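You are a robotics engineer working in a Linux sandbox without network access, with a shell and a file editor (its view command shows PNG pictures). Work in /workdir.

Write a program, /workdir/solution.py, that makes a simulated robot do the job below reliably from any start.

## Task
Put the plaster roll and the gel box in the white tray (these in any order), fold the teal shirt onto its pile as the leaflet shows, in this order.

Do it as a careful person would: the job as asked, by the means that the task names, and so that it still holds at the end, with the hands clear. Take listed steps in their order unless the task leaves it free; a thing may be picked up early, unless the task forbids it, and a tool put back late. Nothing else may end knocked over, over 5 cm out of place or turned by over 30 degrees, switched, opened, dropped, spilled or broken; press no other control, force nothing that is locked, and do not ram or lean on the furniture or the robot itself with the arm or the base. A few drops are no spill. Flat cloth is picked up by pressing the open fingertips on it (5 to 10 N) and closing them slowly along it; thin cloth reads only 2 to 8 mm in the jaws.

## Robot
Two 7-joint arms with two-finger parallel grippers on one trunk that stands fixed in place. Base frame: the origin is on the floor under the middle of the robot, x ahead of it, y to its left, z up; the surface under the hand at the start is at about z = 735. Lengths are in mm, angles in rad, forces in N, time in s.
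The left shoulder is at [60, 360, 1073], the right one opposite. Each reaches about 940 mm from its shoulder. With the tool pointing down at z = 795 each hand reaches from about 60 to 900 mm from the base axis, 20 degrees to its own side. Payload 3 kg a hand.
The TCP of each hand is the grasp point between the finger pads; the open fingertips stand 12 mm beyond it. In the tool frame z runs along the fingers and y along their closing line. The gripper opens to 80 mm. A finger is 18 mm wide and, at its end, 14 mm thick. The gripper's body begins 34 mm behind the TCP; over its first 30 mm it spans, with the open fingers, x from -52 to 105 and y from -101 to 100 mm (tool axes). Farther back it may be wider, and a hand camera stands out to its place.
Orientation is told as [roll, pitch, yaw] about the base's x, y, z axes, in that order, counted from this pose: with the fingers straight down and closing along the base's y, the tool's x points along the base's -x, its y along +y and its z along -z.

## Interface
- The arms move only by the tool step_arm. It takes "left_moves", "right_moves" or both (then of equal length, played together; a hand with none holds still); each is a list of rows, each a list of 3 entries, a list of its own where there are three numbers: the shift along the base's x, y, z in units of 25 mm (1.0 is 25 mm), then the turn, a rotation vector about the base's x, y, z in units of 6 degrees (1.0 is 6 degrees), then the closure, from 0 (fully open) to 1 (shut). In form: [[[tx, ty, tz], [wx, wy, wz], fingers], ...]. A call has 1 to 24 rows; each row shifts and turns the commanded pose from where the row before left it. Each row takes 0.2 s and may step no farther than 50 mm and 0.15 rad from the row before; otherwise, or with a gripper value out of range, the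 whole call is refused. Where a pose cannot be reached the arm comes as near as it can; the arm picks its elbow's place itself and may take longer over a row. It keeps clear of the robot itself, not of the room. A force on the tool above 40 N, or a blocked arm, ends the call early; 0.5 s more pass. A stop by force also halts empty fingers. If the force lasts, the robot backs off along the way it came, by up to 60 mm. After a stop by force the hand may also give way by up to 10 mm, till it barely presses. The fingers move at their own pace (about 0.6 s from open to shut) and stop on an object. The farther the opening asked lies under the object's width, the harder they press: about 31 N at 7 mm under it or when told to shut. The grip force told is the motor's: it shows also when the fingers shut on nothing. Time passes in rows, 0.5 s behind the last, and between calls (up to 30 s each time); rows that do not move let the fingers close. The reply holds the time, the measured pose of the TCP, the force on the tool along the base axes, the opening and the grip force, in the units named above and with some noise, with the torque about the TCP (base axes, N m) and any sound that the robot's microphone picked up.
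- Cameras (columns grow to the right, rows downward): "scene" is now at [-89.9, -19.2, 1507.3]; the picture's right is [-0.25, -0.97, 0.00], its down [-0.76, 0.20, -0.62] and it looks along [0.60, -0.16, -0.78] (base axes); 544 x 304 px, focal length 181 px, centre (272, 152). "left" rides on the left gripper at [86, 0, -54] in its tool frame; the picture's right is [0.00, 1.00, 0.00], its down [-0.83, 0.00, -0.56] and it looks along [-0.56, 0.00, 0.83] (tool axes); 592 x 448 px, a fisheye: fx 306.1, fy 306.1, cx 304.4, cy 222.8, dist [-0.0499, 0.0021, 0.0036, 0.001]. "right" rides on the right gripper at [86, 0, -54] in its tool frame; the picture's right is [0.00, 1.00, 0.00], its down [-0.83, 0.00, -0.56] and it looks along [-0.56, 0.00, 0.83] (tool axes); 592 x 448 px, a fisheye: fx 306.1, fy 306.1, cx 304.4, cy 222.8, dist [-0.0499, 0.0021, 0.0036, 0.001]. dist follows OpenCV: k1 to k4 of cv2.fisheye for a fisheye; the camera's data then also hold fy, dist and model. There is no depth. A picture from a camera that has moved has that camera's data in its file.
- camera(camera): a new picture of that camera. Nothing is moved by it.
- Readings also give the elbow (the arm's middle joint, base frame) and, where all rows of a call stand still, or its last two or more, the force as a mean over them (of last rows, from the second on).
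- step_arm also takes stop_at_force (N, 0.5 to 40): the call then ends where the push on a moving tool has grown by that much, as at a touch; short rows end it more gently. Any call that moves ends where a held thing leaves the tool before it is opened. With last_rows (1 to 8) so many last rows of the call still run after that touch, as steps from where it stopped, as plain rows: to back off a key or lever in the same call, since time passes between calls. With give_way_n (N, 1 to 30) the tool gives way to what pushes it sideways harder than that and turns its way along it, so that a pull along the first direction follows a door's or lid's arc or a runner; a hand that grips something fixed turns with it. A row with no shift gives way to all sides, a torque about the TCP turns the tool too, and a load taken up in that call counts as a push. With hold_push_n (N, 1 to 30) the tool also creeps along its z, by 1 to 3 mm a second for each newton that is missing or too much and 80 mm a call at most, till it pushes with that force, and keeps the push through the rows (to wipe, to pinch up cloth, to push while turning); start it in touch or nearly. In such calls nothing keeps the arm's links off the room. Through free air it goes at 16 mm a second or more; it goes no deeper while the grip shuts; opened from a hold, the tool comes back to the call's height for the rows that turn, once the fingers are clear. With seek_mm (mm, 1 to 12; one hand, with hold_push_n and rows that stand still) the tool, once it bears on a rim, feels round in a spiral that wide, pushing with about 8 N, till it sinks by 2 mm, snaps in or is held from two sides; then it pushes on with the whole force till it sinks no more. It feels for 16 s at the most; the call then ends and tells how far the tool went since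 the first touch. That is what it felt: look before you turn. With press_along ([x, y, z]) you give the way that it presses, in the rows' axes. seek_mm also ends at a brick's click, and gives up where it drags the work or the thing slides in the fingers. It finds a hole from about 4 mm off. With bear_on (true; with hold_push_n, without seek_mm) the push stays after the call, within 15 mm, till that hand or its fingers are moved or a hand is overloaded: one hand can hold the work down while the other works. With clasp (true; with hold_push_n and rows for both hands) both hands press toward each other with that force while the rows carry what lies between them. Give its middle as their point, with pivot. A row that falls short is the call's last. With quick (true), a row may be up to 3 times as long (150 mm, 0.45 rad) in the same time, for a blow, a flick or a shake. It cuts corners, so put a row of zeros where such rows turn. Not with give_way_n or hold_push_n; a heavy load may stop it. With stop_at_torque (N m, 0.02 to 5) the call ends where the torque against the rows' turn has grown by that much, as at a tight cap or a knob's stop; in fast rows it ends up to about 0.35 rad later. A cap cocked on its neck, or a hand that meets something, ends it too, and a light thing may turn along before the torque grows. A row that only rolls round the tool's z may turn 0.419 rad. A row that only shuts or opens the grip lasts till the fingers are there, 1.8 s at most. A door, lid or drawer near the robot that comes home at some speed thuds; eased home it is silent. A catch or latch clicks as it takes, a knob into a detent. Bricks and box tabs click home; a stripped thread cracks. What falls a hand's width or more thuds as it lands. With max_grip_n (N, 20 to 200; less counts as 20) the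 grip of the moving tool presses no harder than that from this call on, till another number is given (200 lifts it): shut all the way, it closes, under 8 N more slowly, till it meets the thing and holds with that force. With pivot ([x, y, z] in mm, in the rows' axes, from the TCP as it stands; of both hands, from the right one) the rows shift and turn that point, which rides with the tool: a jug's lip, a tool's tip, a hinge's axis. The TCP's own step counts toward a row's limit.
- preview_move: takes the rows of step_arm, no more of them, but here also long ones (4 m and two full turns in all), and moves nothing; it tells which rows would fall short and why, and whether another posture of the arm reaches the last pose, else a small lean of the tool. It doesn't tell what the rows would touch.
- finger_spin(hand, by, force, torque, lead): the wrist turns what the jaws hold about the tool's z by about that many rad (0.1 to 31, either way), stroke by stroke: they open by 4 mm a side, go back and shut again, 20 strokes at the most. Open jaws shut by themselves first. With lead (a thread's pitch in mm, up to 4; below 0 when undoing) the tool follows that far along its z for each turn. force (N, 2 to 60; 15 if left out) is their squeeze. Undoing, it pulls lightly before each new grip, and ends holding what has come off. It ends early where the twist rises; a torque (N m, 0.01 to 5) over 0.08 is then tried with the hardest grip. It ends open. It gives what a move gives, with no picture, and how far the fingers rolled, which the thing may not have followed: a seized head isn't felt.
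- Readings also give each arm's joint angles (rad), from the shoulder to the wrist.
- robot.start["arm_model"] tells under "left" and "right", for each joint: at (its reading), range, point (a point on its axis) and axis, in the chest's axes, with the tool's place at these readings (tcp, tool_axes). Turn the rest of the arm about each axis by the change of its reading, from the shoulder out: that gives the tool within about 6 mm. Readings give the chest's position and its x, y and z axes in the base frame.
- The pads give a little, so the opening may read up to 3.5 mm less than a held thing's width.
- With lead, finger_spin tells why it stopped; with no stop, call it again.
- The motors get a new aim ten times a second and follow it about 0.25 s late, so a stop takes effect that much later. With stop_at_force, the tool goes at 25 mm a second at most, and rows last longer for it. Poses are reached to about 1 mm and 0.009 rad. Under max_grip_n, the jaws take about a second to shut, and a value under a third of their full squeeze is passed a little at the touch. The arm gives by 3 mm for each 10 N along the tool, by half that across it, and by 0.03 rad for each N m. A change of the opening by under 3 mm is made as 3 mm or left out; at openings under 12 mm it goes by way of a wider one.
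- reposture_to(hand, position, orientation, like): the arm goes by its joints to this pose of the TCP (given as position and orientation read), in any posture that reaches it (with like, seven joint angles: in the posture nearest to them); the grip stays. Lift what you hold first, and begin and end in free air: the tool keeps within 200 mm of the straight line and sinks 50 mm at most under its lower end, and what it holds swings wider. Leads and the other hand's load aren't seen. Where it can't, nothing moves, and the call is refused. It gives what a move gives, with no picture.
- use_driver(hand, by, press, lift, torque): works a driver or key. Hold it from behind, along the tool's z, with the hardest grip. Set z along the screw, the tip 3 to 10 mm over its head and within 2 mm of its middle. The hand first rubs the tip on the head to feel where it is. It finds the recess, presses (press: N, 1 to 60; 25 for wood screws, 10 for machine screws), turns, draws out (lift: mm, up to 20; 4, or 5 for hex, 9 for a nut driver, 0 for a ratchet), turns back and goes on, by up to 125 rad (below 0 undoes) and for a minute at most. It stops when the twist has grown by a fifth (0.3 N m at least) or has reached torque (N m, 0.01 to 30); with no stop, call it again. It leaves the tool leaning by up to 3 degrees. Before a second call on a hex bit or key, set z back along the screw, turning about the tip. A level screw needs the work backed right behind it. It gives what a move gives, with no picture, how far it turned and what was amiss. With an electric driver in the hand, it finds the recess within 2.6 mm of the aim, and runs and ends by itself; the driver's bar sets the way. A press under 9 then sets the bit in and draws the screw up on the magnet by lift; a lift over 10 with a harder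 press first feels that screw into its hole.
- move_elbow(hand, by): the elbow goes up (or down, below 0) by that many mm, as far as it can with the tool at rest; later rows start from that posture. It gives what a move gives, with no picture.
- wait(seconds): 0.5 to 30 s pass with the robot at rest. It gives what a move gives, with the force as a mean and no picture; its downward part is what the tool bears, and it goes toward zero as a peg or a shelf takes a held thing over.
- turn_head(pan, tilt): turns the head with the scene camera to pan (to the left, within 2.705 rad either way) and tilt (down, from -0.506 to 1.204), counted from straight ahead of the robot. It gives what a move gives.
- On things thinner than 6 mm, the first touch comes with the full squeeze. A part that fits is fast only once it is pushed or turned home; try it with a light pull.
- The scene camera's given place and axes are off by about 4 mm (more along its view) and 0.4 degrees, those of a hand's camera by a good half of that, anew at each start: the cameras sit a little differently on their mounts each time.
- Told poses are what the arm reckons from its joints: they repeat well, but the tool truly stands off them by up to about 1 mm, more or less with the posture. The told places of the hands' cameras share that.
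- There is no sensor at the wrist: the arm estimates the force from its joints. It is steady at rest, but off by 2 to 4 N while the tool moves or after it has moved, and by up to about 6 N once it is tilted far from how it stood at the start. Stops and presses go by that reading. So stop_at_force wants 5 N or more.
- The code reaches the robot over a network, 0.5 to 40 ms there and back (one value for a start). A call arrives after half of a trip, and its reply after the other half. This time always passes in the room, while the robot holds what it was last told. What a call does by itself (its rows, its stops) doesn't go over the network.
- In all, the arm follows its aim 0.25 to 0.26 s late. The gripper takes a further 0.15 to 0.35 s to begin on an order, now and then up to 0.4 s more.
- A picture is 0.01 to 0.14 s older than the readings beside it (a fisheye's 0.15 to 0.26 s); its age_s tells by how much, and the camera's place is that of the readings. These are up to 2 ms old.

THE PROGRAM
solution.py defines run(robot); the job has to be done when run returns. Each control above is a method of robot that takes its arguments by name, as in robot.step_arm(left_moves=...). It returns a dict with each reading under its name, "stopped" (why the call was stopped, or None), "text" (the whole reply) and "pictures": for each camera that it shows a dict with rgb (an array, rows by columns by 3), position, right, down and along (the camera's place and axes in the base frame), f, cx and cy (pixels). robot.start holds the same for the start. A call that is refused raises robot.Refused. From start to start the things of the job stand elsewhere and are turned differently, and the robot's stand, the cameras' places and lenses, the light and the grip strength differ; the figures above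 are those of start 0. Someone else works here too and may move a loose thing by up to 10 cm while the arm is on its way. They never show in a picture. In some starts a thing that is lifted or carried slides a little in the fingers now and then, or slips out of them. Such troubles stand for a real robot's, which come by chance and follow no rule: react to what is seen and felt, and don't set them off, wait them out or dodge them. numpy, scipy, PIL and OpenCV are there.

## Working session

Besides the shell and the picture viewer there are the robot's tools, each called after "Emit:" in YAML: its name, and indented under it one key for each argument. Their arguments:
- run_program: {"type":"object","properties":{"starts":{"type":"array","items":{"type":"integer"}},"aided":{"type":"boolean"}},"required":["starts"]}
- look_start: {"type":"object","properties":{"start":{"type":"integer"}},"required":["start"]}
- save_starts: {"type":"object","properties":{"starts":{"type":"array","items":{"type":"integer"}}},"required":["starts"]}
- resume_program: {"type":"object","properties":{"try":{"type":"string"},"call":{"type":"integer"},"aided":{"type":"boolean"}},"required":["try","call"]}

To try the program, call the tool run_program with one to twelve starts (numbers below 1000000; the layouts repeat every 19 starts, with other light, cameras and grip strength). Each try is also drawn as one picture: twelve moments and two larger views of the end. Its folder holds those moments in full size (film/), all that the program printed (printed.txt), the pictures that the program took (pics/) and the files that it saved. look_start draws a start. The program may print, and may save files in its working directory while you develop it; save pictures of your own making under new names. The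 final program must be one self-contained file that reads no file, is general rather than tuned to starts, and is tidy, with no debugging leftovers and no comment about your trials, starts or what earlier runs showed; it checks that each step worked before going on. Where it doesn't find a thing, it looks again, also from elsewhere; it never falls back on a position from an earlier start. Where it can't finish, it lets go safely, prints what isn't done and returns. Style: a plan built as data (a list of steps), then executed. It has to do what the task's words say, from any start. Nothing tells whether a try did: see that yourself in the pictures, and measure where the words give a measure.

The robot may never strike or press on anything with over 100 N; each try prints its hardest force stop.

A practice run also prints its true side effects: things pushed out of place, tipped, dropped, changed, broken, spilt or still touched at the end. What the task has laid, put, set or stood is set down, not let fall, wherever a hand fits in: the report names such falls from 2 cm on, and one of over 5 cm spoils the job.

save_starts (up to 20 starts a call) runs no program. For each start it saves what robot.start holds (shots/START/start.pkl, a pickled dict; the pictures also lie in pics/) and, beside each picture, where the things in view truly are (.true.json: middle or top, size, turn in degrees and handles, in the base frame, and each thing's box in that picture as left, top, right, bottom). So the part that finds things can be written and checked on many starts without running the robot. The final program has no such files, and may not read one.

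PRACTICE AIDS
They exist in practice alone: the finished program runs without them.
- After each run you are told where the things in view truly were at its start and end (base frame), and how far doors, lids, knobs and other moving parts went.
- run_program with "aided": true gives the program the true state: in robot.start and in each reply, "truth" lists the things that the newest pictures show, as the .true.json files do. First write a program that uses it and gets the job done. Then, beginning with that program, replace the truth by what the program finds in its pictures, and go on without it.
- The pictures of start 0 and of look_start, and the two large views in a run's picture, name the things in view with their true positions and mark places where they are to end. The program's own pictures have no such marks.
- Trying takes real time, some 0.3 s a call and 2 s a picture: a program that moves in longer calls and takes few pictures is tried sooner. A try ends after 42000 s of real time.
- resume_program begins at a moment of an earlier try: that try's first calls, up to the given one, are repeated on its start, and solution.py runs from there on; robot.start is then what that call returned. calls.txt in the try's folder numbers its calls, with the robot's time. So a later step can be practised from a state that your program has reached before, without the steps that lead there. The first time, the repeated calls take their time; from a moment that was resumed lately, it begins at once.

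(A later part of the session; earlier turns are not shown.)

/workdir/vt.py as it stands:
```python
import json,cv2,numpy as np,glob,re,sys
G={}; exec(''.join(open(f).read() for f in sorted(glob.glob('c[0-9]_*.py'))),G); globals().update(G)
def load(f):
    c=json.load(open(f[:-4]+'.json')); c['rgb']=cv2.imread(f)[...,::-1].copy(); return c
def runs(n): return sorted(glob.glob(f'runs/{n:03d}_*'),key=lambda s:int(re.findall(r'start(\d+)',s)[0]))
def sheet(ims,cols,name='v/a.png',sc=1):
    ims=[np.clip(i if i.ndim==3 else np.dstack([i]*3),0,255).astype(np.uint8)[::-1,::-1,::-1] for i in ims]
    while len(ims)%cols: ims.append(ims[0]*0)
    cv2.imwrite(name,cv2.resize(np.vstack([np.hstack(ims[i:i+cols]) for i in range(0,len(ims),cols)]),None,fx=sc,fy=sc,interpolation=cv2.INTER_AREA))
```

```bash
cd /workdir; for s in 421 420; do echo "=== $s"; cut -c1-150 runs/046_start$s/calls.txt | head -70; done; cat top2.py
```

```text
=== 421
1 1.4 s step_arm
2 3.1 s step_arm
3 3.2 s camera
4 5.1 s step_arm
5 5.1 s camera
6 9.1 s step_arm
7 9.1 s camera
8 10.4 s step_arm
9 12.6 s step_arm
10 13.8 s step_arm
11 16.9 s step_arm
12 19.3 s step_arm
13 20.4 s step_arm
14 21.6 s step_arm
15 23.9 s step_arm
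16 24.0 s camera
17 26.3 s step_arm
18 26.4 s camera
19 29.5 s step_arm
20 29.6 s camera
21 30.7 s step_arm
22 32.9 s step_arm
23 34.2 s step_arm
24 39.1 s step_arm
25 41.1 s step_arm
26 42.1 s step_arm
27 43.2 s step_arm
28 47.2 s step_arm
29 47.2 s camera
30 49.7 s step_arm
31 49.7 s camera
32 52.2 s step_arm
33 54.7 s step_arm
34 54.7 s camera
35 58.8 s step_arm
36 58.9 s camera
37 60.4 s step_arm
38 63.9 s step_arm
39 67.9 s step_arm
40 70.0 s step_arm
41 71.9 s step_arm
42 74.9 s step_arm
43 78.0 s step_arm
44 78.1 s camera
45 80.0 s step_arm
46 80.0 s camera
47 85.0 s step_arm
48 85.0 s camera
49 86.6 s step_arm
50 91.3 s step_arm
51 94.8 s step_arm
52 97.5 s step_arm
53 99.4 s step_arm
54 102.7 s step_arm
55 106.5 s step_arm
56 106.5 s camera
57 108.5 s step_arm
58 108.5 s camera
59 112.7 s step_arm
60 112.8 s camera
61 114.1 s step_arm
62 120.9 s step_arm
63 126.6 s step_arm
64 129.5 s step_arm
65 131.4 s step_arm
66 135.4 s step_arm
67 139.3 s step_arm
68 139.3 s camera
69 142.9 s step_arm
70 143.0 s camera
=== 420
1 2.1 s step_arm
2 4.0 s step_arm
3 4.0 s camera
4 5.9 s step_arm
5 5.9 s camera
6 9.5 s step_arm
7 9.5 s camera
8 10.7 s step_arm
9 12.8 s step_arm
10 14.0 s step_arm
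11 15.5 s step_arm
12 16.6 s step_arm
13 17.5 s step_arm
14 19.8 s step_arm
15 19.8 s camera
16 23.3 s step_arm
17 23.3 s camera
18 24.5 s step_arm
19 26.6 s step_arm
20 27.8 s step_arm
21 30.4 s step_arm
22 32.8 s step_arm
23 33.7 s step_arm
24 34.8 s step_arm
25 37.1 s step_arm
26 37.1 s camera
27 39.7 s step_arm
28 39.7 s camera
29 43.0 s step_arm
30 43.0 s camera
31 44.1 s step_arm
32 46.2 s step_arm
33 47.4 s step_arm
34 52.4 s step_arm
35 54.6 s step_arm
36 55.7 s step_arm
37 56.9 s step_arm
38 60.6 s step_arm
39 62.9 s reposture_to
40 62.9 s camera
41 65.3 s step_arm
42 65.3 s camera
43 67.9 s step_arm
44 70.4 s step_arm
45 70.4 s camera
46 74.0 s step_arm
47 74.0 s camera
48 75.5 s step_arm
49 78.9 s step_arm
50 82.4 s step_arm
51 85.0 s step_arm
52 86.1 s step_arm
53 89.0 s step_arm
54 91.8 s step_arm
55 91.8 s camera
56 93.7 s step_arm
57 93.7 s camera
58 98.8 s step_arm
59 98.8 s camera
60 100.1 s step_arm
61 103.2 s step_arm
62 106.7 s step_arm
63 109.3 s step_arm
64 110.6 s step_arm
65 113.9 s step_arm
66 116.4 s step_arm
67 116.4 s camera
68 118.4 s step_arm
69 118.4 s camera
70 122.5 s step_arm
# top2.py RUN : final top view of an unaided run in the pile's true frame; prints edges
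from vt import *
import os
PILES={0:(596,-560,-7),1:(556,-722,13),2:(530,-563,-10),3:(644,-560,1),4:(558,-556,2),5:(639,-604,-28),6:(581,-552,4),7:(528,-509,-3),8:(500,-582,-5),9:(550,-680,9),10:(552,-592,-5),11:(502,-600,-5),12:(536,-660,14),13:(515,-518,4),14:(512,-554,-6),15:(563,-511,-8),16:(513,-670,-14),17:(496,-729,-3),18:(620,-598,-8)}
cells=[]; S=os.environ.get('S'); sc=float(os.environ.get('SC',1))
for d in runs(int(sys.argv[1])):
    k=re.findall(r'start(\d+)',d)[0]
    if S and k not in S.split(','): continue
    R=sorted(glob.glob(d+'/pics/*_right.png'))
    p=load(R[int(os.environ.get('I',-1))]); v=Map(p,float(os.environ.get('Z',790)),np.array(p['position'][:2]),400)
    Q=Place(*PILES[int(k)%19])
    g=np.dstack(np.meshgrid(np.arange(-160,160.),np.arange(-135,135.),indexing='ij')); P=Q.at(g)
    im=np.dstack([v.sample(v.rgb[...,c],P) for c in range(3)]); im=np.clip(255*(im/np.percentile(im,97)*.9)**.7,0,255).astype(np.uint8).copy()
    for m,c in((0,(255,0,0)),(25,(0,0,255)),(-25,(0,0,255))): cv2.rectangle(im,(135-94-m,160-114-m),(135+94+m,160+114+m),c,1)
    im=im[::-1,::-1,::-1].copy(); cv2.putText(im,k,(3,14),0,.5,(0,0,255),1)
    cells.append(im)
n=int(os.environ.get('C',4))
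while len(cells)%n: cells.append(cells[0]*0)
cv2.imwrite('v/a.png',cv2.resize(np.vstack([np.hstack(cells[i:i+n]) for i in range(0,len(cells),n)]),None,fx=sc,fy=sc,interpolation=cv2.INTER_AREA))
print('start  left right collar fold (edge minus pile edge, outward +)  | width length | max corner | widths at u=-90,0,60')
for d in runs(int(sys.argv[1])):
    k=re.findall(r'start(\d+)',d)[0]
    if S and k not in S.split(','): continue
    p=load(sorted(glob.glob(d+'/pics/*_right.png'))[-1]); v=Map(p,790,np.array(p['position'][:2]),400); Q=Place(*PILES[int(k)%19])
    P=Q.local(v.points(v.teal())); P=P[(abs(P)<160).all(1)]
    lo,hi=np.percentile(P,[.05,99.95],axis=0)
    w=[np.ptp(P[abs(P[:,0]-u)<2][:,1]) for u in(-90,0,60)]; c=[(lambda a:(a.max()+a.min())/2)(P[abs(P[:,0]-u)<2][:,1]) for u in(-90,0,60)]
    f=spot_paw(p,Q.xy)
    print(k,*np.round([hi[1]-94.5,-lo[1]-94.5,hi[0]-114.5,-lo[0]-114.5]).astype(int),'|',*np.round([hi[1]-lo[1],hi[0]-lo[0]]).astype(int),'| w',*np.round(w).astype(int),'c',*np.round(c).astype(int),'| paw',f and (np.round(Q.local(f[0].xy)).astype(int),round(wrapped(f[0].yaw-Q.yaw)),round(f[1])))
```

```bash
cd /workdir; cat c2_*.py | sed -n 1,420p
```

```text
# ---------------------------------------------------------------------------- the tray

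TRAY = rectangle(160, 130)
TRAY_INSIDE = np.array([75.0, 60.0])    # half the length and width of its floor
TRAY_FLOOR = TABLE + 4
TRAY_RIM = TABLE + 30

# One way that a thing can lie: its outline from above, its height and its width across v.
Lie = namedtuple("Lie", "outline height width round")
Thing = namedtuple("Thing", "name slot colour lies")
Sighting = namedtuple("Sighting", "place lie")

ROLL = Thing("plaster roll", (40, 0),
             lambda redness, yellowness: (redness > 0.13) & (yellowness > 0.04) & (yellowness < 2 * redness + 0.1),
             [Lie(22 * heading(np.arange(0, 360, 15)).T, 25, 44, True), Lie(rectangle(44, 25), 36, 25, False)])
BOX = Thing("gel box", (-30, 0),
            lambda redness, yellowness: (yellowness > 0.45) & (redness < 0.22) & (redness > -0.25),
            [Lie(rectangle(85, 32), 26, 32, False), Lie(rectangle(85, 26), 32, 26, False)])
THINGS = (ROLL, BOX)
LOOKOUTS = ((545, 130), (470, 0), (640, 130), (480, 270), (640, -60), (540, -250), (420, 130))


def in_tray(tray, points):
    return bool(np.all(np.abs(tray.local(points)) < TRAY_INSIDE + 5))


def spot_tray(picture, near, within, yaws=range(-90, 90, 6)):
    """How much like the tray the best patch that is whiter than the table looks, and its place."""
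    view = Map(picture, TRAY_RIM, near, 300, 1.5)
    redness, yellowness = view.hues_off_table()
    whiteness = -(redness + yellowness)
    coloured = (np.hypot(redness, yellowness) > 0.3) | (whiteness < -0.12)
    view.seen &= cv2.dilate(coloured.astype(np.uint8), np.ones((5, 5))) == 0
    best = (-1.0, None, None)
    for least in (0.025, 0.05, 0.08, 0.13):
        mask = (whiteness > least) & view.seen
        best = max(best, (*view.match(mask, TRAY, yaws, 16, within), mask), key=lambda entry: entry[0])
    score, guess, mask = best
    tray, share = view.fit(mask, along_line(TRAY, 4, closed=True), guess)
    return score * (share > 0.45), tray


def follow_tray(picture, tray):
    """The tray's place now.  With things in it, it shows less clearly, so only a plain move counts."""
    stayed, _ = spot_tray(picture, tray.xy, 6, [tray.yaw])
    moved, there = spot_tray(picture, tray.xy, 130)
    return there if moved > max(0.6, stayed + 0.08) else tray


def spot_thing(picture, thing, near, tray, slack=3.0):
    """The thing's place and lie in a picture, or None: a patch of its colour, size and shape."""
    view = Map(picture, TABLE + 25, near, 300)
    mask = (thing.colour(*view.hues_off_table()) & view.seen).astype(np.uint8)
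    mask = cv2.morphologyEx(cv2.morphologyEx(mask, cv2.MORPH_OPEN, np.ones((2, 2))), cv2.MORPH_CLOSE, np.ones((5, 5)))
    count, labels, stats, _ = cv2.connectedComponentsWithStats(mask)
    ways = heading(np.arange(0, 360, 10))
    best = (slack, None)
    for label in range(1, count):
        if not 500 < stats[label, cv2.CC_STAT_AREA] < 6000:
            continue
        patch = labels == label
        if (cv2.dilate(patch.astype(np.uint8), np.ones((5, 5))) > view.seen).any():
            continue
        points = view.points(patch)
        extents = (points @ ways).max(axis=0)
        middle = points.mean(axis=0)
        long_way = bearing(np.linalg.eigh(np.cov(points.T))[1][:, 1])
        foot = TRAY_FLOOR if in_tray(tray, [middle]) else TABLE
        for rank, lie in enumerate(thing.lies):
            def misfit(values):
                corners = Place(*values).at(lie.outline)
                shown = np.vstack([view.lowered(corners, z) for z in (foot, foot + lie.height)])
                return (shown @ ways).max(axis=0) - extents

            result = least_squares(misfit, (*middle, long_way))
            error = np.sqrt(np.mean(result.fun ** 2)) + 0.8 * rank
            if error < best[0]:
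                best = (error, Sighting(Place(*result.x), lie))
    return best[1]


def find_tray(job):
    for height, likeness in ((1065, 0.72), (990, 0.66)):
        for point in LOOKOUTS:
            score, tray = spot_tray(job.arms.look("left", point, height), np.add(point, (40, 0)), 220)
            if score > likeness:
                job.tray = tray
                return
    raise Trouble("the tray was not found")


def survey_things(job, wanted):
    """Looks from one place after another till the wanted thing has been seen."""
    sightings = {}
    for count, point in enumerate(LOOKOUTS * 2):
        picture = job.arms.look("left", point, 1065 if count < len(LOOKOUTS) else 990)
        if count == 0:
            job.tray = follow_tray(picture, job.tray)
        for thing in THINGS:
            sighting = spot_thing(picture, thing, np.add(point, (40, 0)), job.tray, 3.0 + 0.3 * count)
            if sighting:
                sightings.setdefault(thing.name, sighting)
        if wanted.name in sightings:
            return sightings
    raise Trouble(f"the {wanted.name} was not found")


def covered_by(sighting):
    """Points all over the patch of table that a thing covers."""
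    rim = along_line(sighting.lie.outline, 4, closed=True)
    return sighting.place.at(np.vstack([rim * share for share in (1.0, 0.7, 0.35)]))


def finger_prints(lie):
    """Points round the two fingers as they stand open beside a thing."""
    return along_line(rectangle(18, lie.width + 38), 4, closed=True)


def free_slot(tray, thing, lie, taken):
    """A place in the tray with room for the thing and the fingers, near its usual one."""
    footprint = np.vstack([covered_by(Sighting(Place(0, 0, 0), lie)), finger_prints(lie)])
    usual_yaw = 0 if lie.round else 90

    def merit(slot):
        points = slot.at(footprint)
        room = min(10, (TRAY_INSIDE - np.abs(points)).min(), cdist(tray.at(points), taken).min())
        return room - np.linalg.norm(slot.xy - thing.slot) / 50 - 0.5 * (slot.yaw != usual_yaw)

    slot = max((Place(u, v, yaw) for u in range(-50, 51, 10) for v in range(-30, 31, 10) for yaw in (0, 90)), key=merit)
    return Place(*tray.at(slot.xy), tray.yaw + slot.yaw)


def easy_yaw(hand, yaw):
    """Of the two tool yaws that close along the same line, the one well within the wrist's range."""
    middle = -45 * SIDE[hand]
    return middle + wrapped(yaw - middle, 180)


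def grasp_of(hand, sighting, obstacles):
    """The pose that takes a thing by its width, with the fingers clear of its neighbours."""
    place, lie = sighting

    def merit(yaw):
        return min(25, cdist(Place(*place.xy, yaw).at(finger_prints(lie)), obstacles).min()) - abs(yaw) / 20

    yaw = max(range(-90, 91, 10), key=merit) if lie.round else place.yaw
    return leaned(hand, Pose(*place.xy, TABLE + 10, easy_yaw(hand, yaw), opening=lie.width + 20))


def pick_up(job, hand, thing, sighting, obstacles):
    """Looks at the thing from close by, then grips it.  Gives how it lies, or None if it was missed."""
    arms = job.arms
    arms.park([other for other in HANDS if other != hand])
    for _ in range(4):
        grasp = grasp_of(hand, sighting, obstacles)
        arms.travel({hand: leaned(hand, grasp.but(z=860))}, rest=4)
        closer = spot_thing(arms.picture(hand), thing, grasp.xy, job.tray, 5.0)
        if closer is None:
            return None
        off, sighting = np.linalg.norm(closer.place.xy - grasp.xy), closer
        if off < 10:
            break
    grasp = grasp_of(hand, sighting, obstacles)
    if not (arms.move({hand: [grasp.but(z=TABLE + 50)]}) and arms.move({hand: [grasp]}, stop_at_force=10)):
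        return None
    arms.move({hand: [grasp.but(opening=0)]}, max_grip_n=20)
    return sighting.lie if abs(arms.width(hand) - sighting.lie.width) < 9 else None


def open_on(arms, hand, width):
    """Opens the fingers a little wider than what they hold, and sees that they have."""
    for extra in (10, 14, 20):
        arms.move({hand: [arms.pose(hand).but(opening=min(OPEN, width + extra))]}, max_grip_n=200)
        if arms.width(hand) > width + 5:
            return


def carry(arms, hand, slot):
    """Takes the held thing just over the tray's rim to the slot and lowers it till it touches."""
    begin, width = arms.pose(hand), arms.width(hand)
    end = leaned(hand, Pose(*slot.xy, begin.z + TRAY_FLOOR - TABLE - 1, easy_yaw(hand, slot.yaw), opening=0))
    lifted = begin.moved(up=42)
    over = end.but(z=lifted.z)
    arrived = arms.move({hand: [lifted, lifted.but(yaw=end.yaw, pitch=end.pitch), over]}, step=35)
    if arms.width(hand) < width - 8:
        return
    if arrived:
        arms.move({hand: [end]}, stop_at_force=8)
    if arms.pose(hand).z > end.z + 12:
        arms.move({hand: [arms.pose(hand).but(z=lifted.z), lifted]}, step=35)
        arms.move({hand: [begin]}, stop_at_force=8)


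def put_in_tray(job, thing):
    """Moves the thing into the tray, and again from wherever it lies till it is seen in there."""
    arms = job.arms
    for _ in range(7):
        sightings = survey_things(job, thing)
        sighting = sightings.pop(thing.name)
        if in_tray(job.tray, covered_by(sighting)):
            return
        rim = job.tray.at(along_line(TRAY, 4, closed=True))
        obstacles = np.vstack([rim, *map(covered_by, sightings.values())])
        hand = "left" if reaches("left", grasp_of("left", sighting, obstacles)) else "right"
        lie = pick_up(job, hand, thing, sighting, obstacles)
        if lie:
            carry(arms, hand, free_slot(job.tray, thing, lie, obstacles))
        open_on(arms, hand, max(arms.width(hand), sighting.lie.width))
        arms.rise()
    raise Trouble(f"the {thing.name} would not go into the tray")
```

```bash
cd /workdir; for s in 420 421 423 424 425 427 429 430 432 433 435 436; do echo -n "$s: "; awk '{c=substr($4,1,1); if($4=="step_arm")c="s"; if($4=="camera")c="C"; if($4=="reposture_to")c="R"; printf "%s",c}' runs/046_start$s/calls.txt; echo; done; ls runs/046_start420 runs/046_start420/pics runs/046_start420/film; ls c[0-9]_*.py
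```

```text
420: ssCsCsCsssssssCsCssssssssCsCsCssssssssRCsCssCsCsssssssCsCsCsssssssCsCsCsssssssCsCsCsCsCsssssCsssssRCsssssssssssssssssCC
421: ssCsCsCssssssssCsCsCssssssssCsCssCsCsssssssCsCsCsssssssCsCsCsssssssCsCsCsCsCsCsssssCsssssCsssssssssssssssssCC
423: ssCsCsCssssssssCsCsCssssssssCsCssCsCsssssssCsCsCsssssssCsCsCsssssssCsCsCsCsCsCsssssCsssssRCsssssssssssssssssCC
424: ssCsCsCsssssssCsCssssssssCsCsCssssssssCsCssCsCsssssssCsCsCsssssssCsCsCsssssssCsCsCsCsCsCssssCsssssCsssssssssssssssssCC
425: ssCsCsCssssssssCsCsCssssssssRCsCssCsCsssssssCsCsCsssssssCsCsCsssssssCsCsCsCsCsCssssssCsCsssssCsssssRCsssssssssssssssssCC
427: ssCsCsCssssssssCsCsCssssssssCsCssCsCsssssssCsCsCsssssssCsCsCsssssssCsCsCsCsCsCssssCsssssCsssssssssssssssssCC
429: ssCsCsCssssssssCsCsCssssssssRCsCssCsCsssssssCsCsCsssssssCsCsCsssssssCsCsCsCsCsCsssssCsssssRCsssssssssssssssssCC
430: ssCsCsCssssssssCsCsCssssssssCsCssCsCsssssssCsCsCsssssssCsCsCsssssssCsCsCsCsCsCssssCsssssCsssssssssssssssssCC
432: ssCsCsCssssssssCsCsCssssssssCsCssCsCsssssssCsCsRCsssssssCsCsCssssssRsCsCsCsCsCsCsssssCsssssRCsssssssssssssssssCC
433: ssCsCsCssssssssCsCsCssssssssCsCssCsCsssssssCsCsCsssssssCsCsRCsssssssCsCsCsCsCsCsssssCsssssRCsssssssssssssssssCC
435: ssCsCsCssssssssCsCsCssssssssCsCssCsCsssssssCsCsCsssssssCsCsCsssssssCsCsCsCsCsCssssssCsCsssssCsssssCsssssssssssssssssCC
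436: ssCsCsCssssssssCsCsCssssssssCsCssCsCsssssssCsCsCsssssssCsCsCsssssssCsCsCsCsCsCssssssCsCsssssCsssssCsssssssssssssssssCC
runs/046_start420:
calls.txt
film
film.png
pics
printed.txt
solution.py

runs/046_start420/film:
00_0s.png
01_13s.png
02_33s.png
03_46s.png
04_68s.png
05_82s.png
06_107s.png
07_123s.png
08_152s.png
09_174s.png
10_208s.png
11_229s.png

runs/046_start420/pics:
000_left.json
000_left.png
000_right.json
000_right.png
000_scene.json
000_scene.png
003_left.json
003_left.png
006_left.json
006_left.png
008_left.json
008_left.png
018_left.json
018_left.png
020_left.json
020_left.png
031_left.json
031_left.png
034_left.json
034_left.png
036_left.json
036_left.png
049_left.json
049_left.png
051_left.json
051_left.png
055_right.json
055_right.png
058_right.json
058_right.png
068_right.json
068_right.png
070_right.json
070_right.png
073_right.json
073_right.png
083_right.json
083_right.png
085_right.json
085_right.png
088_right.json
088_right.png
098_right.json
098_right.png
100_right.json
100_right.png
103_right.json
103_right.png
105_right.json
105_right.png
107_right.json
107_right.png
115_right.json
115_right.png
123_right.json
123_right.png
144_right.json
144_right.png
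145_right.json
145_right.png
c1_base.py
c2_tray.py
c3_cloth.py
c4_plan.py
```

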